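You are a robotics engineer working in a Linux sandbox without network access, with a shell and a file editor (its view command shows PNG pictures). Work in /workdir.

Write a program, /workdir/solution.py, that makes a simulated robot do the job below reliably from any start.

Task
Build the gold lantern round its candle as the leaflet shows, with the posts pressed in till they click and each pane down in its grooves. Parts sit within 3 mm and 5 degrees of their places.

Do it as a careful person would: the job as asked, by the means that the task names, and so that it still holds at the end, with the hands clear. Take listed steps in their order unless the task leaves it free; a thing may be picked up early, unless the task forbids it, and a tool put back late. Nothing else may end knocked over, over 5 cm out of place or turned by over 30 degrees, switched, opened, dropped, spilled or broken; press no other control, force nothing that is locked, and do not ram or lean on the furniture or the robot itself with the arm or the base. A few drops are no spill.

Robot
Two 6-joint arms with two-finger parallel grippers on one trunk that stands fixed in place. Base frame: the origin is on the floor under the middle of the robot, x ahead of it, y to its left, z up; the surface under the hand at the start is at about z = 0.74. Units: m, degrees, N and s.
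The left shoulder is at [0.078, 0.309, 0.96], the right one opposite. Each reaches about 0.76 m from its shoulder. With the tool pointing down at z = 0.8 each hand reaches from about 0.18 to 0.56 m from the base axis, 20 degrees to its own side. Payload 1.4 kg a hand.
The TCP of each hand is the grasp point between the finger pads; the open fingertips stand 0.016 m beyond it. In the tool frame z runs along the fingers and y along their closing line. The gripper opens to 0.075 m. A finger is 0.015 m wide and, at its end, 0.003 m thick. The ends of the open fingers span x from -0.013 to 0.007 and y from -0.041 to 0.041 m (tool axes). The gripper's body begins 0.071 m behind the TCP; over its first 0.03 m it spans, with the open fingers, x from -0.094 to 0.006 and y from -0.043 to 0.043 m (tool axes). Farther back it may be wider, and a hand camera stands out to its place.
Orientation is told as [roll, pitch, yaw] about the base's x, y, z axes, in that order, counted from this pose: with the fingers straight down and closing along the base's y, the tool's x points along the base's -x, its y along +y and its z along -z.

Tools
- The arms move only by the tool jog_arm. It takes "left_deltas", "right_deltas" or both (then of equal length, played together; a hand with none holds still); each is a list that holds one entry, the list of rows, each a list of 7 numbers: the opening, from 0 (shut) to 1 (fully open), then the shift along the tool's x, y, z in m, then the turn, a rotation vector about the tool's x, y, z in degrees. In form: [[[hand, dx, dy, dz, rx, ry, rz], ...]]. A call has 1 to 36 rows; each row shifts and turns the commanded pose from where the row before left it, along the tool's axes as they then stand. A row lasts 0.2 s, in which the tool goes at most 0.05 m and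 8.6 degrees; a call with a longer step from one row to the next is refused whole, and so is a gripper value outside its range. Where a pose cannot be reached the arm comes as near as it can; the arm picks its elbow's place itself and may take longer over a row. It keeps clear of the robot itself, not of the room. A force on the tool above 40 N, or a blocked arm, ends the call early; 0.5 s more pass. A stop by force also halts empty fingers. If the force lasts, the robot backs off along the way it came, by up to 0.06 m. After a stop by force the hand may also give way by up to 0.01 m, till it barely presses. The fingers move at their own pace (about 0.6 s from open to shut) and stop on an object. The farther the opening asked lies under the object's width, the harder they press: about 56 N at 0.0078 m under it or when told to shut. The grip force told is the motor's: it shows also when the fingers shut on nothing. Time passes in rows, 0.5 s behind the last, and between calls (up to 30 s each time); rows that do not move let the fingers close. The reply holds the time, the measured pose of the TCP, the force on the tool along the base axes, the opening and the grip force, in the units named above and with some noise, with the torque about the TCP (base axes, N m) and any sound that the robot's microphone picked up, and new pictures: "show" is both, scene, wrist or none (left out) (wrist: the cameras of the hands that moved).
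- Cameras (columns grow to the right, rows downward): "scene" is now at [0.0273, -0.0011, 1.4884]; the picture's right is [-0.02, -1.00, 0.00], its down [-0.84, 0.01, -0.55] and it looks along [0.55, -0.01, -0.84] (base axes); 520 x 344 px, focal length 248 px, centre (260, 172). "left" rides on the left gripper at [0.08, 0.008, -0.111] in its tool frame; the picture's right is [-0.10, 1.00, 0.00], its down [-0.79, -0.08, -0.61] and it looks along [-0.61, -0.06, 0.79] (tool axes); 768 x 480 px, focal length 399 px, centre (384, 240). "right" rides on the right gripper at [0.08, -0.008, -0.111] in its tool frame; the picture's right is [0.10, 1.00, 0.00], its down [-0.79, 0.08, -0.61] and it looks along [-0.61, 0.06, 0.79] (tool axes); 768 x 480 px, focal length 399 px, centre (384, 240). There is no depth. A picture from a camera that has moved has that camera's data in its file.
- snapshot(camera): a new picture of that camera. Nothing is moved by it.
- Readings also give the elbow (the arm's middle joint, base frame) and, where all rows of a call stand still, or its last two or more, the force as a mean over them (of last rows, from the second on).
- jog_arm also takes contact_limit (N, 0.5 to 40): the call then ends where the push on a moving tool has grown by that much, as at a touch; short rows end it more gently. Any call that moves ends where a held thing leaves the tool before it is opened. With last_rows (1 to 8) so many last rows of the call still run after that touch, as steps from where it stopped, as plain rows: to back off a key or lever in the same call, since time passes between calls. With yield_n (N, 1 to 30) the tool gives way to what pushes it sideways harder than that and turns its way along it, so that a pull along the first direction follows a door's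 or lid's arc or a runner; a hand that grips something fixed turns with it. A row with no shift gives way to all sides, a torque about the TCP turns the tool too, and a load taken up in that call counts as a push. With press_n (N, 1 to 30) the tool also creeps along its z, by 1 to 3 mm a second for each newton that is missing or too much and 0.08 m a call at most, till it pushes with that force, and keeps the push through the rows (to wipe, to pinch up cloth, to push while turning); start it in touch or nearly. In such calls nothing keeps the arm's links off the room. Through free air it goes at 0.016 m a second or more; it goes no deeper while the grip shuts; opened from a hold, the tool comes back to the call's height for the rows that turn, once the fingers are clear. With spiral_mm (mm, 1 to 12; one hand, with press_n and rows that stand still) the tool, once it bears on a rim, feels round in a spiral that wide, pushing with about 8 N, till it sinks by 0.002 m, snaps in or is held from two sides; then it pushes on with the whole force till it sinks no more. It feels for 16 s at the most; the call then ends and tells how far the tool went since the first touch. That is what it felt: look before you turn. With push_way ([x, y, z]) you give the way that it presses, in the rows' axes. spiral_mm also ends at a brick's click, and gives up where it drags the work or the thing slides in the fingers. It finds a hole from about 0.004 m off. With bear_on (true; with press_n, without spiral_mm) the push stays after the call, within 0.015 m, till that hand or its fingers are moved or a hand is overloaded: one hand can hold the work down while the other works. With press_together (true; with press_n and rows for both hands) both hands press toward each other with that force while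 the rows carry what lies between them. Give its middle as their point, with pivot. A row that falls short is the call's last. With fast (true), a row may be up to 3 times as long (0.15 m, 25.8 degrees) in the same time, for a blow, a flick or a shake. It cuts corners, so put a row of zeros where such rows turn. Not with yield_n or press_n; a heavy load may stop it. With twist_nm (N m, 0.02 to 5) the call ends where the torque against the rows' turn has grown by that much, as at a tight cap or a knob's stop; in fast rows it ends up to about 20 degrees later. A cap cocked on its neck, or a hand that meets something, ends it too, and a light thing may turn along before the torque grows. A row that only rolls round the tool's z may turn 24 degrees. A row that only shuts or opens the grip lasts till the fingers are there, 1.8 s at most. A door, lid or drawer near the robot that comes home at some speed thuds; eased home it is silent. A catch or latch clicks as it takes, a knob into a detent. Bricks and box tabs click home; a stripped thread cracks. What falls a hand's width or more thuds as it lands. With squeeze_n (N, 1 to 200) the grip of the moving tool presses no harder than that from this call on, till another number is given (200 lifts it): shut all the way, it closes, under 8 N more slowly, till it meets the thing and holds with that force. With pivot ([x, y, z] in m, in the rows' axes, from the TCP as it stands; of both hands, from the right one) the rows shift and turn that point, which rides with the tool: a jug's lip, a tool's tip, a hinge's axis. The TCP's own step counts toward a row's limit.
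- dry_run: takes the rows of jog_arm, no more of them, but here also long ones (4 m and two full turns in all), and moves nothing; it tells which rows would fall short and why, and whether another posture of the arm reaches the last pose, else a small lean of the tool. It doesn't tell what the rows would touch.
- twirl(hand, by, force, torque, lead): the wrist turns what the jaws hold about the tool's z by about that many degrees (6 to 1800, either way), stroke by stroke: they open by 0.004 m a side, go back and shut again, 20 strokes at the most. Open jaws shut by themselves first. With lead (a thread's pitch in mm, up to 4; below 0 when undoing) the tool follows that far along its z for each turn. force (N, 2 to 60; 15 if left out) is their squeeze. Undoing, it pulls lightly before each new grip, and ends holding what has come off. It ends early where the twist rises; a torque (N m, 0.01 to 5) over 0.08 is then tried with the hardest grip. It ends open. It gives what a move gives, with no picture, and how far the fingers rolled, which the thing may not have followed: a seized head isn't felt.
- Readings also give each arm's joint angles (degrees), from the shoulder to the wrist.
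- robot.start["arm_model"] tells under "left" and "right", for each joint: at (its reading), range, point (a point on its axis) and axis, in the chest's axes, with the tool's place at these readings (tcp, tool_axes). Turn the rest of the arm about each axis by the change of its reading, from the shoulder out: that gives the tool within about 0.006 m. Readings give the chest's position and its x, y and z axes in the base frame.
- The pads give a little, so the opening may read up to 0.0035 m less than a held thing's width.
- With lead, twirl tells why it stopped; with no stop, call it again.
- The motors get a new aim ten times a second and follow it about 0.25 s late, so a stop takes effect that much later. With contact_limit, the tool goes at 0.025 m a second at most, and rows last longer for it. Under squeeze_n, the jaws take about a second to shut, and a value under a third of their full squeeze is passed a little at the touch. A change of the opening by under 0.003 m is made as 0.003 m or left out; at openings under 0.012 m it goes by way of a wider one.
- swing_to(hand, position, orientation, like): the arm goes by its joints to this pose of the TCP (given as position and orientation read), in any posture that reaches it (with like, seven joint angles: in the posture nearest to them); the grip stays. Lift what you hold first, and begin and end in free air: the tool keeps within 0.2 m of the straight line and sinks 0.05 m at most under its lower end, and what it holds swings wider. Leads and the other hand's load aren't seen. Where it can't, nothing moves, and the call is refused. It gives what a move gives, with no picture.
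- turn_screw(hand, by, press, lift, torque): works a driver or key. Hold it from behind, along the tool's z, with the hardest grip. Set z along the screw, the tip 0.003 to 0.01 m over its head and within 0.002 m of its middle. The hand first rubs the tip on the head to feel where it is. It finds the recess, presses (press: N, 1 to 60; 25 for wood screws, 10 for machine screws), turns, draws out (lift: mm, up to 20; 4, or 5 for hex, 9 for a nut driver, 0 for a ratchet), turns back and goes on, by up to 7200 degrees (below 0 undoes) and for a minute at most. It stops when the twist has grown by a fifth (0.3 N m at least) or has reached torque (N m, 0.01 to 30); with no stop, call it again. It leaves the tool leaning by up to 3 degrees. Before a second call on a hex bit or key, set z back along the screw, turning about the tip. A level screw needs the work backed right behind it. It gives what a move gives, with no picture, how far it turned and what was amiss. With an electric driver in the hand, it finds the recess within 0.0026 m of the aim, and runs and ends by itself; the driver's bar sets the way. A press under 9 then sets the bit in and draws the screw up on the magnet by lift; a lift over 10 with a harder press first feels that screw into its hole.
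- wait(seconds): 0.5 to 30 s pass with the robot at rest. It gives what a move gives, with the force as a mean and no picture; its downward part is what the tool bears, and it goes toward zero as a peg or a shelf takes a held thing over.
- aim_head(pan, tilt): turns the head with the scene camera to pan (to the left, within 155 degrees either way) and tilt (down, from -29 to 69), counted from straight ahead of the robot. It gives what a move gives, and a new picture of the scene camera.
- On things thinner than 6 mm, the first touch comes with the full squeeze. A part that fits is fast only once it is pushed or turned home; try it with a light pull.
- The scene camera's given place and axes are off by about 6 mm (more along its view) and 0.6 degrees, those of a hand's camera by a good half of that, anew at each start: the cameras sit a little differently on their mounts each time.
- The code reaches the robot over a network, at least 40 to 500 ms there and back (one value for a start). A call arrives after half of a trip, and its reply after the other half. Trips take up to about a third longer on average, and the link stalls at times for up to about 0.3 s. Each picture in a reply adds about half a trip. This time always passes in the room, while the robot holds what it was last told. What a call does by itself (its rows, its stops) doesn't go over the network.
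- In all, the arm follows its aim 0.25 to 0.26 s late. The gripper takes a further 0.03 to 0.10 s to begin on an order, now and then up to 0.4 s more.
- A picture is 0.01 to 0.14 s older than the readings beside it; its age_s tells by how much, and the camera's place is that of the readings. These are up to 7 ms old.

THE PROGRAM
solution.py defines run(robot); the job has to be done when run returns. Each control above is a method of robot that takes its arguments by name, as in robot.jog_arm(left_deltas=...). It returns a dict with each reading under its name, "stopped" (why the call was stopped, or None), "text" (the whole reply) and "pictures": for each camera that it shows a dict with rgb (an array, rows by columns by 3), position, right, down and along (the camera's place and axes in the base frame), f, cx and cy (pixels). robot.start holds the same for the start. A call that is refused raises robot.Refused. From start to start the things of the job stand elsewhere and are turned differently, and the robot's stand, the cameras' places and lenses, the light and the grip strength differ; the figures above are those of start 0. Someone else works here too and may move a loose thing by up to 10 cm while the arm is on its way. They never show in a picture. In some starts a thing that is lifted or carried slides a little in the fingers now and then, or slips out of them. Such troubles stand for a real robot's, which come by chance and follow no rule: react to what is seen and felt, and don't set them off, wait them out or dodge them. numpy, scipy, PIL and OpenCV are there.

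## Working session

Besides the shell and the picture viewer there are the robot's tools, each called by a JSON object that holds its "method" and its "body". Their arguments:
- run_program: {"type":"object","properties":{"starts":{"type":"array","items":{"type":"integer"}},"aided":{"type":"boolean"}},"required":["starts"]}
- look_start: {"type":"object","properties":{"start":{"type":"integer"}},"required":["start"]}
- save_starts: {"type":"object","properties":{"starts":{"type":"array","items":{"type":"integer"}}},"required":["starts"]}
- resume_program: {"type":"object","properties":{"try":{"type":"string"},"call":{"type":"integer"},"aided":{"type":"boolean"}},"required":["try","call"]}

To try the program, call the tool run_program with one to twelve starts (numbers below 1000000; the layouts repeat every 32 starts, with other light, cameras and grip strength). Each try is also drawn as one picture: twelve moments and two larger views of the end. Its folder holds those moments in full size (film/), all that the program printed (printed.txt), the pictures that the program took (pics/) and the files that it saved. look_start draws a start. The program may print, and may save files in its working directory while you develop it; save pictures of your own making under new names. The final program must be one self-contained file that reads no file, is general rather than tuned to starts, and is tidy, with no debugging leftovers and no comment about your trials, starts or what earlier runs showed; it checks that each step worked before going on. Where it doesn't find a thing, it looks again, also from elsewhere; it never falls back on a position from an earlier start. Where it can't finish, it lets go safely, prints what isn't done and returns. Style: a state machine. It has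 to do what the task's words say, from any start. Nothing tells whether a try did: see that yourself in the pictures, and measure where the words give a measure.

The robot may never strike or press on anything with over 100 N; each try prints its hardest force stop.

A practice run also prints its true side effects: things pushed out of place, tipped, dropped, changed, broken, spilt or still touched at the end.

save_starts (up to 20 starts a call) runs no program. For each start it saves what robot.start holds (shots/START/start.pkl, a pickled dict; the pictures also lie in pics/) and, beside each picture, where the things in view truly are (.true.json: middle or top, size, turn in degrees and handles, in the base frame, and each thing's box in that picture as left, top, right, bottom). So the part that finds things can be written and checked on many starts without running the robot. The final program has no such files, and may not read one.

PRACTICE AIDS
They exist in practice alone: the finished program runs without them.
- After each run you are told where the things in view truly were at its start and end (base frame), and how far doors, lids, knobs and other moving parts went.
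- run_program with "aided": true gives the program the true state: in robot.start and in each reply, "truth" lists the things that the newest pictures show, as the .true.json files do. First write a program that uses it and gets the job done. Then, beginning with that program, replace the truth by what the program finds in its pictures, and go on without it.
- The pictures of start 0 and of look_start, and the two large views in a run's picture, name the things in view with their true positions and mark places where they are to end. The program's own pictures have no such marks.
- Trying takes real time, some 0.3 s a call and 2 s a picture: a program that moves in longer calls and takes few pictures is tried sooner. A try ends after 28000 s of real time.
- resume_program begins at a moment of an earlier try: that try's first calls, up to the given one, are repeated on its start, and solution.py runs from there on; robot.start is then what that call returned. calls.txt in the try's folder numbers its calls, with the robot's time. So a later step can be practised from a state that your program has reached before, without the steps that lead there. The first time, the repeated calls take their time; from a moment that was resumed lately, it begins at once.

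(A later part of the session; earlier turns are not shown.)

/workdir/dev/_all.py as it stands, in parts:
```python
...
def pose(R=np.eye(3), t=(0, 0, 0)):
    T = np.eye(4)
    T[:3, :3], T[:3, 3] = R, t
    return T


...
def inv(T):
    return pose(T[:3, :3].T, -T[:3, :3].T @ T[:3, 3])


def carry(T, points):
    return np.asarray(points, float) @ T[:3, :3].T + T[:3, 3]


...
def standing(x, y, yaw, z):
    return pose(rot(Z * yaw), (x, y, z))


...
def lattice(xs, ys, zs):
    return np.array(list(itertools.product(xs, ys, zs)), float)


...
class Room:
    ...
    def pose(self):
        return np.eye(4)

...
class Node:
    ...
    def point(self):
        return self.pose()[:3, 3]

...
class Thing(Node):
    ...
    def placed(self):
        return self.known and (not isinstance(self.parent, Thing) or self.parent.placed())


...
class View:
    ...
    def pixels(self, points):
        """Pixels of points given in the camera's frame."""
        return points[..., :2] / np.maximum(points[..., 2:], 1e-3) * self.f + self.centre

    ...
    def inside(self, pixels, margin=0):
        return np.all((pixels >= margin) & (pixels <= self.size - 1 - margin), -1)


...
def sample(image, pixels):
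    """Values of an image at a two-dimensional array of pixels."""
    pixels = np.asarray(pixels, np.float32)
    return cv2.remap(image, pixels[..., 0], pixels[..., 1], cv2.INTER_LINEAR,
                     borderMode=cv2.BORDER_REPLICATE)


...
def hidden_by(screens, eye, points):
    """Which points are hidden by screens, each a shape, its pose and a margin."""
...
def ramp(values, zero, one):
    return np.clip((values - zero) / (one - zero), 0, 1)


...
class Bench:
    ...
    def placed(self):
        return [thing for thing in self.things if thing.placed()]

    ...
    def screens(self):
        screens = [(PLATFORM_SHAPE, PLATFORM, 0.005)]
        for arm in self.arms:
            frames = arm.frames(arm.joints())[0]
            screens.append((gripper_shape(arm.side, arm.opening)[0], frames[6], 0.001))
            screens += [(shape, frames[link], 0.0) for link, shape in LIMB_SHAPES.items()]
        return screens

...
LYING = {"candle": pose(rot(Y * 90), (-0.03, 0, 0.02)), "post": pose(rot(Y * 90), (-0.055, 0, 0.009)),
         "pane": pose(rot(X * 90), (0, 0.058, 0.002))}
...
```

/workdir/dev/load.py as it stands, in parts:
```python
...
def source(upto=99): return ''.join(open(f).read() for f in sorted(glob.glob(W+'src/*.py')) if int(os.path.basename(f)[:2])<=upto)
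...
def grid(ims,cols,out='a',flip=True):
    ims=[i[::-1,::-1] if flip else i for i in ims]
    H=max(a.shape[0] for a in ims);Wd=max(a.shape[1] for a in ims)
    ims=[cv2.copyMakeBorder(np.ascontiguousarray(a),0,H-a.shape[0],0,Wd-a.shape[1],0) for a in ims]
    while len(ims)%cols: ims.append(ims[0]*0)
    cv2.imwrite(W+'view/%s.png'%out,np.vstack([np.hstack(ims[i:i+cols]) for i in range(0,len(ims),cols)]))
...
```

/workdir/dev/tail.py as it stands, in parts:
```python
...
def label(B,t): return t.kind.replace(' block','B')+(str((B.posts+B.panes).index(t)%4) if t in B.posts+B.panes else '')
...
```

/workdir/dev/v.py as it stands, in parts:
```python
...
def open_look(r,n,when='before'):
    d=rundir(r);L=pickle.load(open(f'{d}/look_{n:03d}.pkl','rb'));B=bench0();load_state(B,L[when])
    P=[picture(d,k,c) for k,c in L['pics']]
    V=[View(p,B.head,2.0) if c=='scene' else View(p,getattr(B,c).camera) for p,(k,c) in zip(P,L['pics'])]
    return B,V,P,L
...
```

```bash
cd /workdir/dev; cat pv.py p5.py
```

```text
# pv.py RUN_START call call ... : pictures of the looks at these calls
from v import *
d=rundir(sys.argv[1])+'/'
def files(n):
    L=pickle.load(open(d+'look_%03d.pkl'%n,'rb'))
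    names=pic_files(d)
    return [names[i] for i,c in L['pics']]
if __name__=='__main__':
    ims=[]
    for n in map(int,sys.argv[2:]):
        for f in files(n):
            im=cv2.imread(f)
            if 'scene' in f: im=cv2.resize(im[60:300,100:420],(640,480))
            else: im=im[::-1,::-1][:,64:704].copy()
            cv2.putText(im,'%d %s'%(n,os.path.basename(f)),(4,20),0,.6,(0,255,255),2);ims.append(cv2.resize(im,None,fx=.75,fy=.75,interpolation=cv2.INTER_AREA))
    grid(ims,3,flip=False)
from load import *
import _all
cs=_all.colour_search
def spy(*a):
    r=cs(*a);spy.r=r;return [(1,*r[0][1:])]
_all.colour_search=spy
for s in map(int,sys.argv[1:]) if len(sys.argv)>1 else range(32):
    B=true_bench(s);p=shot(s)['pictures']['scene']
    L=find_leaflet(View(p,Node(Belief(),np.zeros(6),camera_pose(p))));out=[]
    for B.leaflet in ([],L):
        c,site=best_site(B,[B.base,B.candle]);b0=B.base.local
        cb=best_grip(B,B.base,site,B.arms)[0];B.base.local=site
        out.append([c,cb,best_grip(B,B.candle,site@CANDLE_PLACE,B.arms)[0]]+[max(best_grip(B,p,site@k[0],B.arms)[0] for p in P) for P,k in((B.posts,SOCKETS),(B.panes,GROOVES))]);B.base.local=b0
    print(s,np.array(spy.r[0]),np.array(out[0]),np.array(out[1])-out[0],flush=True)
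```

```bash
cd /workdir/dev; python pv.py 42_26 623 && cp ../view/a.png ../view/b.png && python pv.py 42_3 531 545 && python -c "
import cv2,numpy as np
a=cv2.imread('../view/a.png');b=cv2.imread('../view/b.png');cv2.imwrite('../view/a.png',np.vstack([b,a]))"; cat ../src/30_vision.py ../src/32_search.py; cat hv3.py
```

```text
# --------------------------------------------------------------------------
# Pictures, and fitting the edges of known shapes to them
# --------------------------------------------------------------------------
class View:
    """A picture, and the node that stands for its camera."""

    def __init__(self, picture, camera, noise=1.5):
        self.camera, self.noise = camera, noise
        self.f = float(picture["f"])
        self.centre = np.array([picture["cx"], picture["cy"]], float) - 0.5
        self.size = np.array(picture["rgb"].shape[1::-1])
        r, g, b = cv2.split(cv2.GaussianBlur(picture["rgb"].astype(np.float32), (0, 0), 0.7))
        grey = (r + g + b) / 3
        self.channels = cv2.merge([grey, 1.2 * (r - b), 1.2 * (r + b - 2 * g)])
        r, g, b = np.log(r + 12), np.log(g + 12), np.log(b + 12)
        self.tints = cv2.merge([r - b, r + b - 2 * g, np.log(grey + 12)])

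    def pixels(self, points):
        """Pixels of points given in the camera's frame."""
        return points[..., :2] / np.maximum(points[..., 2:], 1e-3) * self.f + self.centre

    def rays(self, pixels):
        """Directions, in the camera's frame, through pixels."""
        flat = (np.asarray(pixels, float) - self.centre) / self.f
        return np.concatenate([flat, np.ones_like(flat[..., :1])], -1)

    def inside(self, pixels, margin=0):
        return np.all((pixels >= margin) & (pixels <= self.size - 1 - margin), -1)


def camera_pose(picture):
    axes = np.array([picture["right"], picture["down"], picture["along"]], float).T
    return pose(Rotation.from_matrix(axes).as_matrix(), picture["position"])


def sample(image, pixels):
    """Values of an image at a two-dimensional array of pixels."""
    pixels = np.asarray(pixels, np.float32)
    return cv2.remap(image, pixels[..., 0], pixels[..., 1], cv2.INTER_LINEAR,
                     borderMode=cv2.BORDER_REPLICATE)


def first_hit(solids, eye, points, grow):
    """At what part of the way from the eye to each point it first meets a convex solid
    that is grown by a margin; 1 if it meets none."""
    first = np.ones(len(points))
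    for planes in solids:
        at_eye = planes[:, :3] @ eye + planes[:, 3] - grow
        at_point = points @ planes[:, :3].T + planes[:, 3] - grow
        slope = at_point - at_eye
        cross = -at_eye / np.where(np.abs(slope) < 1e-12, 1e-12, slope)
        enter = np.where(slope < 0, cross, 0).max(1)
        leave = np.where(slope >= 0, cross, 1).min(1)
        first = np.where((enter > 0) & (enter < np.minimum(leave, first)), enter, first)
    return first


def hidden_by(screens, eye, points):
    """Which points are hidden by screens, each a shape, its pose and a margin."""
    hidden = np.zeros(len(points), bool)
    for shape, T, margin in screens:
        back = inv(T)
        hidden[~hidden] = first_hit(shape.solids, carry(back, eye), carry(back, points[~hidden]), margin) < 1
    return hidden


def visible_edges(view, things, screens):
    """The edge samples that a view should show, no closer than three pixels:
    their points and directions in the room, and the numbers of their things."""
    camera = view.camera.pose()
    eye, back = camera[:3, 3], inv(camera)
    poses = [thing.pose() for thing in things]
    found = [np.zeros((0, 7))]
    for number, (thing, T) in enumerate(zip(things, poses)):
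        own_eye = carry(inv(T), eye)
        edges = thing.shape.edges_from(own_eye)
        seen = carry(back @ T, edges[:, :3])
        edges = edges[(seen[:, 2] > 0.02) & view.inside(view.pixels(seen), 3)]
        edges = edges[first_hit(thing.shape.solids, own_eye, edges[:, :3], -0.0003) == 1]
        found.append(np.c_[carry(T, edges[:, :3]), edges[:, 3:] @ T[:3, :3].T, np.full(len(edges), number)])
    found = np.vstack(found)
    found = found[~hidden_by(screens, eye, found[:, :3])]
    for number, (thing, T) in enumerate(zip(things, poses)):
        found = found[(found[:, 6] == number) | ~hidden_by([(thing.shape, T, -0.0002)], eye, found[:, :3])]
    cells = view.pixels(carry(back, found[:, :3])) // 3
    found = found[np.sort(np.unique(cells @ [1, 1000], return_index=True)[1])]
    return found[:, :3], found[:, 3:6], found[:, 6].astype(int)


class Samples:
    """A view's edge samples: pixels, normals, and how far each moves along its
    normal for a unit change of each estimated value."""

    def __init__(self, view, things, screens, slopes):
        points, ways, self.numbers = visible_edges(view, things, screens)
        camera = view.camera.pose()
        seen = carry(inv(camera), points)
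        self.view, self.pixels = view, view.pixels(seen)
        along = view.pixels(seen + ways @ camera[:3, :3] * 1e-4) - self.pixels
        self.normals = along[:, ::-1] * [1, -1] / (np.linalg.norm(along, axis=1)[:, None] + 1e-9)
        push = np.c_[self.normals, -(self.normals * seen[:, :2]).sum(1) / seen[:, 2]] * view.f / seen[:, 2:]
        push = push @ camera[:3, :3].T
        wrench = np.c_[push, np.cross(points, push)]
        self.slope, self.signs = -wrench @ slopes[view.camera], np.zeros(len(points))
        for number in np.unique(self.numbers):
            own, thing = self.numbers == number, things[number]
            self.slope[own] += wrench[own] @ slopes[thing]
            if thing.shape.warm:
                behind = [carry(camera, view.rays(self.pixels[own] + self.normals[own] * k) * (seen[own, 2:] + 0.3))
                          for k in (-2, 2)]
                covered = [hidden_by([(thing.shape, thing.pose(), 0)], camera[:3, 3], far) for far in behind]
                self.signs[own] = covered[0] * 1.0 - covered[1]

    def profiles(self, reach):
        """Edge strength along each normal. A sign tells that the colour gets less
        warm along the normal, as it does from gold to the background."""
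        steps = np.arange(-reach - 1, reach + 2)
        track = self.pixels[:, None] + self.normals[:, None] * steps[None, :, None]
        along = self.normals[:, None, ::-1] * [1.5, -1.5]
        values = sum(sample(self.view.channels, track + along * k) for k in (-1, 0, 1)) / 3
        change = values[:, 2:] - values[:, :-2]
        size = np.linalg.norm(change, axis=2)
        agree = -change[..., 1] / (size + 1e-6) * self.signs[:, None]
        strength = size / (cv2.blur(values[..., 0], (9, 1))[:, 1:-1] + 25)
        strength *= np.where(self.signs[:, None] != 0, np.clip(0.55 + agree, 0.15, 1.3), 1)
        return strength * self.view.inside(track[:, 1:-1], 1)


def nearest_peaks(strength, spread):
    """For each sample and each offset: the best edge nearby and its weight."""
    n, width = strength.shape
    left, mid, right = strength[:, :-2], strength[:, 1:-1], strength[:, 2:]
    is_peak = (mid > left) & (mid >= right) & (mid > 0.035)
    fine = 0.5 * (left - right) / np.minimum(left - 2 * mid + right, -1e-6)
    steps = np.arange(width) - width // 2
    places = steps[1:-1] + np.clip(fine, -0.5, 0.5)
    weights = np.where(is_peak, mid ** 2 / (mid ** 2 + 0.10 ** 2), 0)
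    best = np.argsort(-weights, 1)[:, :8]
    places, weights = np.take_along_axis(places, best, 1), np.take_along_axis(weights, best, 1)
    near = weights[:, None] / (1 + ((places[:, None] - steps[None, :, None]) / spread) ** 2)
    pick = near.argmax(2)
    return np.take_along_axis(places, pick, 1), np.take_along_axis(weights, pick, 1)


def best_step(J, strength, noise, used, tries, spreads):
    """The step, in standard deviations, that lays the samples on the strongest
    edges, tried from many random beginnings. used is the step already taken."""
    reach, size, rows = strength.shape[1] // 2, J.shape[1], np.arange(len(J))
    outer = (J[:, :, None] * J[:, None, :]).reshape(len(J), -1)
    steps = np.random.default_rng(0).normal(size=(tries, size)) - used
    steps *= np.minimum(1, 0.6 * reach / (np.sqrt(((steps @ J.T) ** 2).mean(1)) + 1e-9))[:, None]
    steps[0] = 0
    for spread in spreads:
        places, weights = nearest_peaks(strength, spread)
        for _ in range(4):
            at = steps @ J.T
            index = np.clip(np.rint(at).astype(int) + reach, 0, 2 * reach)
            aim, weight = places[rows, index], weights[rows, index]
            near = 1 / (1 + ((aim - at) / spread) ** 2)
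            trust = weight * near ** 2 / noise ** 2
            H = (trust @ outer).reshape(-1, size, size) + np.eye(size)
            steps = np.linalg.solve(H, ((trust * aim) @ J - used)[..., None])[..., 0]
        scores = (weight * near).sum(1) - ((used + steps) ** 2).sum(1)
        order = np.argsort(-scores)
        steps, best = steps[order[:len(order) // 3 + 1]], order[0]
    return steps[0], H[best], (np.abs(aim - at)[best] < 1.3) & (weight[best] > 0.2)


class Fit:
    """For each thing, which of its edge samples in view met an edge."""

    def __init__(self, met):
        self.met = met

    def count(self, thing):
        return len(self.met.get(thing, ()))

    def share(self, *things):
        met = np.concatenate([self.met.get(thing, ()) for thing in things or self.met] + [()])
        return float(met.mean()) if len(met) else 0.0


def fit_edges(belief, views, things, screens):
    """Change the belief so that the things' edges lie on those in the pictures.
    screens() gives what else hides them."""
    prior = belief.x.copy()
    values, vectors = np.linalg.eigh(belief.covariance)
    root = vectors * np.sqrt(np.maximum(values, 0))
    used = np.zeros(len(prior))
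    slopes = {node: node.slope() @ root for node in things + [view.camera for view in views]}
    for stage, spreads in enumerate(((5, 3, 1.5), (2, 1.2), (1.0,))):
        groups = [Samples(view, things, screens(), slopes) for view in views]
        groups = [group for group in groups if len(group.pixels)]
        if not groups:
            return Fit({})
        J = np.vstack([group.slope for group in groups])
        ways = np.linalg.eigh(J.T @ J)[1][:, ::-1]
        effects = np.abs(J @ ways).max(0)
        reach, tries, keep = 6, 1, effects >= min(0.03, effects.max())
        if stage == 0:
            range_px = np.percentile(np.linalg.norm(J, axis=1), 90)
            reach, tries = int(np.clip(3 * range_px + 3, 6, 60)), int(np.clip(3 * range_px ** 2, 12, 400))
            keep = effects >= min(max(0.7, np.sort(effects)[-min(18, len(effects))]), effects.max())
        ways = ways[:, keep]
        strength = np.vstack([group.profiles(reach) for group in groups])
        noise = np.concatenate([np.full(len(group.pixels), group.view.noise) for group in groups])
        step, H, met = best_step(J @ ways, strength, noise, used @ ways, tries, spreads)
        used += ways @ step
        belief.x = prior + root @ used
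    learnt = root @ ways
    belief.covariance = belief.covariance - learnt @ (np.eye(len(H)) - np.linalg.inv(H)) @ learnt.T
    numbers = np.concatenate([group.numbers for group in groups])
    outlines = np.concatenate([group.signs != 0 for group in groups])
    return Fit({thing: met[(numbers == number) & (outlines | (not thing.shape.faint))]
                for number, thing in enumerate(things)})


# --------------------------------------------------------------------------
# Searching the whole table for a thing by its colours
# --------------------------------------------------------------------------
CELL = 0.004
SEARCH_X, SEARCH_Y = np.arange(0.2, 0.83, CELL), np.arange(-0.59, 0.59, CELL)
LEANING = pose(rot(-X * 27))


def ramp(values, zero, one):
    return np.clip((values - zero) / (one - zero), 0, 1)


def colour_maps(view):
    """How much each pixel has the colour of each material, judged against the table."""
    spots = np.array([(x, y, TABLE) for x in np.arange(0.26, 0.62, 0.01) for y in np.arange(-0.4, 0.4, 0.01)])
    pixels = view.pixels(carry(inv(view.camera.pose()), spots))
    pixels = pixels[view.inside(pixels)]
    tints = sample(view.tints, pixels[None])[0] if len(pixels) > 50 else view.tints[::9, ::9].reshape(-1, 3)
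    tints = tints[tints[:, 2] >= np.percentile(tints[:, 2], 90) - 0.9]
    table = np.median(tints[tints[:, 0] <= np.median(tints[:, 0])], 0)
    warm, rosy, light = cv2.split(view.tints - table)
    gold = ramp(rosy, -0.15, -0.3) * ramp(warm, 0.35, 0.6)
    pink = ramp(rosy, 0.0, 0.08) * ramp(warm, 0.12, 0.28)
    wood = ramp(warm, 0.28, 0.42) * (1 - gold) * (1 - pink)
    cream = ramp(light, 0.15, 0.4) * ramp(warm, 0.08, 0.16) * ramp(warm, 0.5, 0.35)
    bare = ramp(np.abs(warm), 0.25, 0.15) * ramp(light, -0.9, -0.6)
    wax = ramp(light, -0.4, 0.0) * ramp(warm, 0.08, 0.16) * ramp(warm, 0.5, 0.35) * (1 - pink)
    paper = ramp(light, 0.1, 0.7) * ramp(warm, 0.5, 0.3)
    plain = ramp(light, -0.7, -0.5) * ramp(warm, -0.1, -0.05) * ramp(warm, 0.25, 0.2)
    return {"bluish": plain * np.clip((0.07 - warm) / 0.04, -1, 1),
            "gold": gold, "pink": pink, "wood": wood, "cream": cream, "wax": wax, "bare": bare, "paper": paper,
            "trellis": np.maximum(pink, gold / 2), "tinted": ramp(warm, 0.15, 0.35)}


def colour_on_table(view, colour, xs, ys):
    spots = lattice(xs, ys, [TABLE]).reshape(len(xs), -1, 3)
    return sample(colour_maps(view)[colour], view.pixels(carry(inv(view.camera.pose()), spots)))


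def table_edge(view):
    """How near the robot the table is seen to reach."""
    xs = np.arange(0.36, 0.19, -0.003)
    bare = colour_on_table(view, "bare", xs, np.arange(-0.4, 0.4, 0.005)).mean(1)
    return xs[np.append(bare[:-1] > 0.2, False).argmin()]


def find_wall(view):
    """The wall on the left begins where the table's colour ends."""
    ys = np.arange(NEAREST_WALL, 0.7, 0.004)
    bluish = colour_on_table(view, "bluish", np.arange(0.25, 0.72, 0.01), ys).mean(0)
    return {"wall": shift(y=ys[np.cumsum(bluish).argmax()]) @ WALL_FACE}


def colour_pattern(kind):
    """Groups of points (mm) on and round a thing, each with a colour and a
    weight, which is negative where that colour should not be."""
    ball = lattice((-6, 6), (-6, 6), (58,))
    if kind == "base":
        return [("gold", 0.5, border(56, 56, 20, 28)), ("gold", 0.5, lattice((-30, 0, 30), (-30, 0, 30), (20,))),
                ("gold", -0.7, border(78, 78, 10, 30)), ("pink", -1.0, ball)]
    if kind == "roof":
        return [("gold", 0.6, border(54, 54, 12, 27)), ("pink", 0.4, ball), ("gold", -0.7, border(74, 74, 5, 30))]
    if kind == "candle":
        return [("cream", 1.0, np.vstack([round_points(11, z, 6) for z in (40, 60)])),
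                ("cream", -1.0, round_points(45, 40, 16))]
    if kind == "post":
        return [("gold", 1.0, lattice((0,), (0,), range(0, 121, 12))),
                ("gold", -0.9, lattice((-20, 20), (-20, 20), range(0, 121, 24)))]
    if kind == "pane":
        return [("pink", 1.0, lattice((-30, -10, 10, 30), (0,), range(12, 110, 19))),
                ("tinted", -0.7, lattice((-55, 55), (0,), range(0, 121, 24))),
                ("tinted", -0.3, lattice((-30, 0, 30), (0,), (-12, 130)))]
    half_x, half_y, height = {"post block": (115, 28, 20), "pane block": (55, 95, 26)}[kind]
    return [("tinted", 0.5, border(half_x - 8, half_y - 8, height, 25)),
            ("wood", 0.5, border(half_x - 8, half_y - 8, height, 25)),
            ("wood", -0.7, border(half_x + 12, half_y + 12, height / 2, 25))]


def colour_search(view, pattern, yaws, count):
    """The likeliest places on the table for a pattern: (score, x, y, yaw)."""
    maps, back, layers = colour_maps(view), inv(view.camera.pose()), {}
    pad = int(max(np.linalg.norm(points[:, :2], axis=1).max() for _, _, points in pattern) / 1000 / CELL) + 1
    rows, columns = len(SEARCH_X), len(SEARCH_Y)
    xs, ys = (axis[0] + CELL * np.arange(-pad, len(axis) + pad) for axis in (SEARCH_X, SEARCH_Y))
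    grid = np.stack(np.meshgrid(xs, ys, [TABLE], indexing="ij"), -1)[:, :, 0]
    scores = np.zeros((len(yaws), rows, columns), np.float32)
    for colour, weight, points in pattern:
        for point in points:
            key = colour, round(point[2] / 5) * 0.005
            if key not in layers:
                pixels = view.pixels(carry(back, grid + Z * key[1]))
                layers[key] = (sample(maps[colour], pixels) * view.inside(pixels)).astype(np.float32)
            for score, yaw in zip(scores, yaws):
                i, j = np.rint((rot(Z * yaw) @ point)[:2] / 1000 / CELL).astype(int) + pad
                score += layers[key][i:i + rows, j:j + columns] * (weight / len(points))
    found = []
    for _ in range(count):
        k, i, j = np.unravel_index(scores.argmax(), scores.shape)
        found.append((float(scores[k, i, j]), SEARCH_X[i], SEARCH_Y[j], yaws[k]))
        scores[:, max(i - 10, 0):i + 11, max(j - 10, 0):j + 11] = -1
    return found


def find_leaflet(view):
    """The leaflet as a fixture, if it shows."""
    def rim(half_width, low):
        points = np.vstack([lattice(range(-200, 201, 25), [0], [low]),
                            lattice((-half_width, half_width), [0], range(20, 280, 25))])
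        return carry(LEANING, points)

    picture = carry(LEANING, lattice((115, 140, 165), [0], (30, 55, 80)))
    pattern = [("paper", 1.0, rim(202, 8)), ("paper", -1.0, rim(224, -14)), ("gold", 0.3, picture)]
    return {"leaflet": standing(x, y, yaw, TABLE) @ LEANING @ shift(y=0.025)
            for score, x, y, yaw in colour_search(view, pattern, np.arange(-120, -59, 3), 1)
            if score > 0.45 and x > 0.48}


from hv import *
r,name=sys.argv[1:3];clues=[]
for n in map(int,sys.argv[3].split(',')):
    B,V,Ps,L=open_look(r,n+5000,'before');th=[t for t in B.things if label(B,t)==name][0]
    t=time.time();clues+=[Clue(B,v) for v in V]
t=time.time();T,fl=likeliest_poses(B,th,clues,[]);print('s',time.time()-t)
for k,f in zip(T[:6],fl): print(k[:3,3]*1000,k[:3,2],f,[round(float(backing(B,th.kind,[c],k[None])[0]),2) for c in clues])
for g in pose_guesses(B,th,clues,[]):
    s=B.belief.save();th.put(*g);f=B.fit(V);print(th.point()*1000,th.pose()[:3,2],yaw_of(th.pose()),f.count(th),f.share(th));B.belief.restore(s)
```

View /workdir/view/a.png

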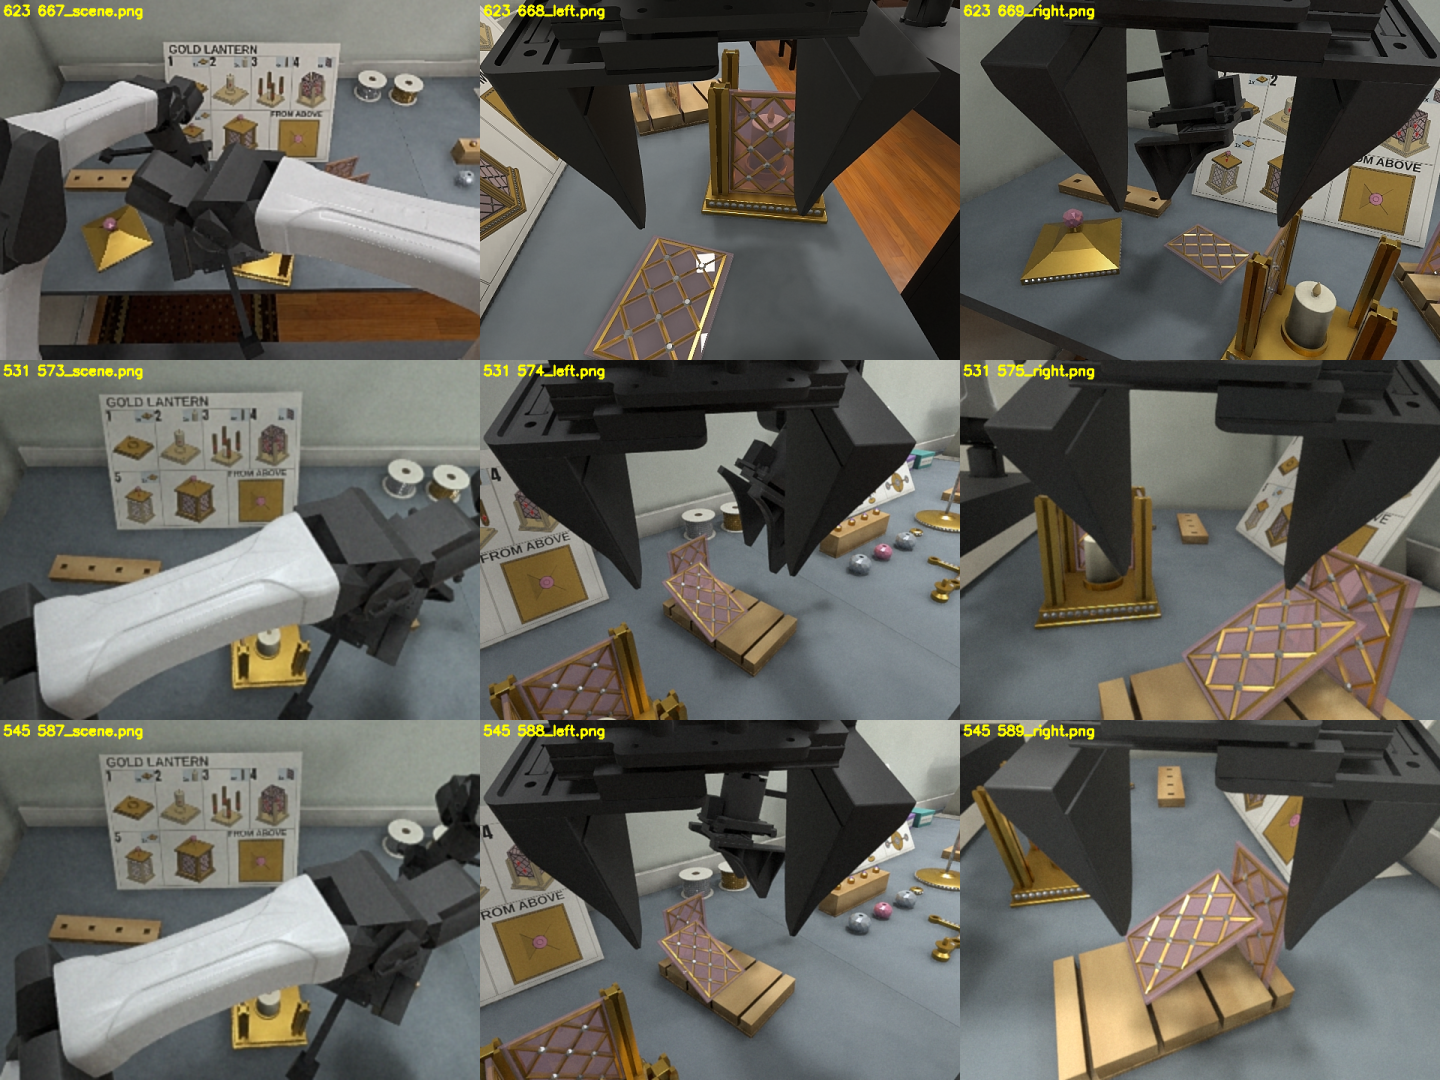

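```bash
cd /workdir/dev; cat hv.py | head -30; grep -l "DROPPED pane\|pane has slipped" ../runs/*/log.txt ../runs/*/printed.txt; grep -H "TRY pane" ../runs/*/log.txt | awk '{split($5,a,"/"); if (a[2]>0.6 && a[1]>50) print}' | cut -c9-140
```

```text
from v import *
def clue_im(c,p):
    m=cv2.resize(c.match.astype(np.float32),tuple(c.view.size),interpolation=cv2.INTER_NEAREST)
    im=p['rgb'][...,::-1].astype(np.float32)*.5;im[...,1]+=np.clip(m,0,1)*127;im[...,2]+=(m>-.05)*(m<.11)*60
    return im.astype(np.uint8)
def draw_pose(im,c,kind,T,col):
    for u in c.view.pixels(carry(c.back@T,SHAPES[kind].edges[:,:3])): cv2.circle(im,(int(u[0]),int(u[1])),1,col,-1)
if __name__=='__main__':
    r,name=sys.argv[1:3];clues=[];P=[]
    for n in map(int,sys.argv[3].split(',')):
        B,V,Ps,L=open_look(r,n,'after');th=[t for t in B.things if label(B,t)==name][0];th.lose()
        t=time.time();clues+=[Clue(B,v,th.kind) for v in V];P+=Ps;print('clue s',time.time()-t)
    t=time.time();T=likeliest_poses(B,th,clues,[])[0];print('s',time.time()-t)
    for k in T[:6]: print(k[:3,3]*1000,k[:3,2],[round(float(backing(th.kind,[c],k[None])[0]),2) for c in clues])
    ims=[]
    for c,p in zip(clues,P):
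        im=clue_im(c,p);draw_pose(im,c,th.kind,T[0],(0,0,255));ims.append(im if c.view.size[0]<600 else im[::-1,::-1])
    grid(ims,2,flip=False)
../runs/034_start20/log.txt
../runs/034_start22/log.txt
../runs/042_start1/log.txt
../runs/042_start13/log.txt
../runs/042_start26/log.txt
../runs/042_start3/log.txt
../runs/026_start7/printed.txt
../runs/034_start20/printed.txt
../runs/034_start22/printed.txt
../runs/042_start1/printed.txt
../runs/042_start13/printed.txt
../runs/042_start26/printed.txt
../runs/042_start3/printed.txt
026_start7/log.txt:     TRY pane3 0.04 511/0.82  [ 251.31 -210.79  741.26] [ 0.97 -0.25 -0.  ]
026_start7/log.txt:     TRY pane3 0.02 498/0.66  [ 253.49 -208.48  741.52] [-0.97  0.24  0.  ]
026_start7/log.txt:     TRY pane3 0.02 507/0.74  [ 251.69 -208.27  741.63] [-0.97  0.24 -0.  ]
029_start7/log.txt:     TRY pane3 -0.06 298/0.85  [ 321.18 -216.47  742.28] [ 0.08 -1.    0.  ]
029_start7/log.txt:     TRY pane3 -0.05 305/0.83  [ 321.14 -216.83  742.28] [-0.07  1.   -0.  ]
029_start7/log.txt:     TRY pane3 -0.00 296/0.89  [ 321.28 -216.66  742.35] [-0.08  1.    0.  ]
029_start7/log.txt:     TRY pane3 -0.02 289/0.89  [ 321.14 -216.41  742.37] [-0.08  1.    0.  ]
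029_start7/log.txt:     TRY pane3 0.00 284/0.88  [ 321.23 -216.35  742.42] [ 0.08 -1.   -0.  ]
029_start7/log.txt:     TRY pane3 -0.04 284/0.88  [ 320.76 -216.08  742.56] [ 0.08 -1.   -0.  ]
034_start20/log.txt:     TRY pane1 0.02 491/0.85  [ 219.33 -259.77  741.98] [-0.93 -0.37  0.  ]
034_start20/log.txt:     TRY pane1 0.07 497/0.84  [ 219.38 -259.61  742.03] [0.93 0.37 0.  ]
034_start22/log.txt:     TRY pane0 0.01 350/0.92  [450.33 -24.93 741.67] [-0.06 -1.    0.01]
034_start22/log.txt:     TRY pane0 0.02 351/0.91  [450.34 -24.89 741.67] [-0.06 -1.    0.01]
034_start22/log.txt:     TRY pane0 -0.02 351/0.92  [450.39 -24.73 741.66] [-0.06 -1.    0.01]
034_start22/log.txt:     TRY pane0 -0.01 352/0.91  [450.37 -24.97 741.66] [-0.06 -1.    0.01]
035_start61/log.txt:     TRY paneB 0.25 232/0.98  [ 409.99 -318.32  752.73] [-0.  0.  1.]
035_start61/log.txt:     TRY paneB 0.25 232/0.98  [ 409.1  -319.31  752.75] [-0.  0.  1.]
035_start61/log.txt:     TRY paneB 0.25 232/0.98  [ 410.41 -319.77  752.77] [-0.  0.  1.]
035_start61/log.txt:     TRY paneB 0.25 232/0.98  [ 410.56 -318.73  752.75] [-0.  0.  1.]
042_start13/log.txt:     TRY pane3 0.10 255/0.87 place [ 274.4  -132.29  817.97] [ 0. -0.  1.]
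042_start26/log.txt:     TRY pane1 -0.00 433/0.76  [493.54  98.14 741.45] [-0.37 -0.93  0.01]
```

```bash
cd /workdir/dev; for r in 026_start7 029_start7 034_start20 034_start22 042_start26 042_start1 042_start3; do echo $r $(ls ../runs/$r/look_5*.pkl ../runs/$r/look_6*.pkl 2>/dev/null| grep -E "look_[0-9]{4}" | sed 's/.*look_//;s/.pkl//'); done; grep -E "t (NOT)?FOUND" ../runs/{026_start7,029_start7,034_start20,034_start22}/log.txt | cut -c9-120
```

```text
026_start7 5090 5163 5304 5312 5433 5516 5759
029_start7 5245 5254
034_start20 5216 5400 5624 5632 5640 5648
034_start22 5101 5344 5626 5635 5641 5649 5657 5665 5689 5697 5703 5711 5719 5726 5750 5758 5766 5774
042_start26 5151 5188 5262 5338 5623 5631 5639
042_start1 5067 5073 5079 5085 5091 5097 5110 5116 5122 5128 5134 5140 5153 5159 5167 5226 5312 5350 5412 5820 5828
042_start3 5064 5129 5247 5531 5539 5545 5551 5574
026_start7/log.txt:  90 t FOUND [423.28   2.59 771.05] [-0.02  0.    1.  ]
026_start7/log.txt: 163 t FOUND [493.39 112.03 748.85] [-0.04  1.    0.  ]
026_start7/log.txt: 304 t NOTFOUND [266.32 -98.57 950.89] [-0.    0.01  1.  ]
026_start7/log.txt: 312 t FOUND [267.5  -43.74 768.62] [-0.05  1.    0.01]
026_start7/log.txt: 433 t FOUND [366.01 -39.07 814.98] [0.01 0.   1.  ]
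026_start7/log.txt: 516 t FOUND [554.62 128.55 813.63] [-0. -0.  1.]
026_start7/log.txt: 759 t FOUND [ 251.31 -210.79  741.26] [ 0.97 -0.25 -0.  ]
029_start7/log.txt: 245 t NOTFOUND [ 321.51 -191.1   793.62] [ 0.06 -0.47  0.88]
029_start7/log.txt: 254 t FOUND [ 321.28 -216.66  742.35] [-0.08  1.    0.  ]
034_start20/log.txt: 216 t FOUND [273.45 -69.24 827.02] [0. 0. 1.]
034_start20/log.txt: 400 t FOUND [ 219.38 -259.61  742.03] [0.93 0.37 0.  ]
034_start20/log.txt: 624 t NOTFOUND [304.54  39.39 992.09] [ 0.09 -0.04  0.99]
034_start20/log.txt: 632 t NOTFOUND [304.54  39.39 992.09] [ 0.09 -0.04  0.99]
034_start20/log.txt: 640 t NOTFOUND [304.54  39.39 992.09] [ 0.09 -0.04  0.99]
034_start20/log.txt: 648 t FOUND [255.62 212.81 794.85] [-0.71 -0.18  0.68]
034_start22/log.txt: 101 t FOUND [398.37 -31.8  806.84] [0. 0. 1.]
034_start22/log.txt: 344 t FOUND [450.33 -24.93 741.67] [-0.06 -1.    0.01]
034_start22/log.txt: 626 t NOTFOUND [ 360.95   83.52 1006.04] [-0.01  0.02  1.  ]
034_start22/log.txt: 635 t NOTFOUND [ 360.95   83.52 1006.04] [-0.01  0.02  1.  ]
034_start22/log.txt: 641 t NOTFOUND [ 360.95   83.52 1006.04] [-0.01  0.02  1.  ]
034_start22/log.txt: 649 t NOTFOUND [ 360.95   83.52 1006.04] [-0.01  0.02  1.  ]
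034_start22/log.txt: 657 t NOTFOUND [ 360.95   83.52 1006.04] [-0.01  0.02  1.  ]
034_start22/log.txt: 665 t NOTFOUND [ 360.95   83.52 1006.04] [-0.01  0.02  1.  ]
034_start22/log.txt: 689 t NOTFOUND [ 360.95   83.52 1006.04] [-0.01  0.02  1.  ]
034_start22/log.txt: 697 t NOTFOUND [ 360.95   83.52 1006.04] [-0.01  0.02  1.  ]
034_start22/log.txt: 703 t NOTFOUND [ 360.95   83.52 1006.04] [-0.01  0.02  1.  ]
034_start22/log.txt: 711 t NOTFOUND [ 360.95   83.52 1006.04] [-0.01  0.02  1.  ]
034_start22/log.txt: 719 t NOTFOUND [ 360.95   83.52 1006.04] [-0.01  0.02  1.  ]
034_start22/log.txt: 726 t NOTFOUND [ 360.95   83.52 1006.04] [-0.01  0.02  1.  ]
034_start22/log.txt: 750 t NOTFOUND [ 360.95   83.52 1006.04] [-0.01  0.02  1.  ]
034_start22/log.txt: 758 t NOTFOUND [ 360.95   83.52 1006.04] [-0.01  0.02  1.  ]
034_start22/log.txt: 766 t NOTFOUND [ 360.95   83.52 1006.04] [-0.01  0.02  1.  ]
034_start22/log.txt: 774 t FOUND [320.17  -6.09 758.83] [-0.01 -0.    1.  ]
```

```bash
cd /workdir/dev; cat > q.py <<'E'
from v import *
import _all
src=source();a=src.index('def colour_maps');b=src.index('    gold = ramp(rosy')
exec(src[a:b].replace('colour_maps','tints_of')+'    return warm,rosy,light\n')
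ims=[]
for r,n,name,T in (('26_7',5759,'pane3',None),('34_20',5400,'pane1',None),('34_22',5344,'pane0',None),('42_26',5623,'pane1',standing(.4935,.098,-22,.74)@LYING['pane']),('42_3',5545,'pane2',0)):
    B,V,P,L=open_look(r,n,'after');th=[t for t in B.things if label(B,t)==name][0]
    T=th.pose() if T is None else T
    for v,p in zip(V,P):
        w,ro,li=tints_of(v)
        if not np.isscalar(T):
            pts=carry(T,lattice(range(-38,39,3),[0],range(4,114,3))/1000)
            pts=pts[~hidden_by(B.screens()+[(t.shape,t.pose(),0) for t in B.placed() if t is not th],v.camera.point(),pts)]
            u=v.pixels(carry(inv(v.camera.pose()),pts));u=u[v.inside(u)]
            if len(u)>50: print(r,v.size[0],len(u),*[np.percentile(sample(m,u[None])[0],[15,35,50,65,85]) for m in (w,ro)],np.median(sample(li,u[None])))
        im=np.dstack([ramp(ro,-.2,.2),ramp(w,0,.4),ramp(ro,-.2,.2)])*255
        ims.append(cv2.resize(im.astype(np.uint8),(480,300))[::(1 if v.size[0]<600 else -1),::(1 if v.size[0]<600 else -1)])
grid(ims,3,flip=False)
E
python q.py
```

```text
26_7 520 553 [0.09 0.16 0.2  0.26 0.38] [-0.    0.04  0.06  0.1   0.14] -0.09170672
26_7 768 923 [0.17 0.25 0.33 0.4  0.53] [-0.03  0.05  0.09  0.15  0.17] -0.046004668
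26_7 768 962 [0.16 0.2  0.25 0.42 0.6 ] [-0.11  0.05  0.12  0.15  0.16] -0.07774886
34_20 520 847 [0.19 0.22 0.24 0.31 0.41] [-0.01  0.1   0.13  0.15  0.16] 0.10521818
34_20 768 757 [0.16 0.25 0.38 0.46 0.63] [-0.1   0.02  0.12  0.17  0.18] -0.22977318
34_20 768 962 [0.16 0.19 0.25 0.39 0.69] [-0.13  0.04  0.15  0.17  0.18] -0.06558436
34_22 768 843 [0.16 0.22 0.3  0.41 0.58] [-0.07  0.02  0.09  0.13  0.15] -0.03409666
34_22 768 936 [0.16 0.2  0.28 0.44 0.63] [-0.13  0.01  0.11  0.15  0.16] -0.05492134
42_26 768 905 [0.15 0.17 0.22 0.36 0.71] [-0.2   0.02  0.14  0.16  0.17] -0.0847249
42_26 768 962 [0.18 0.27 0.37 0.45 0.55] [-0.1  -0.01  0.03  0.11  0.15] 0.03780175
```

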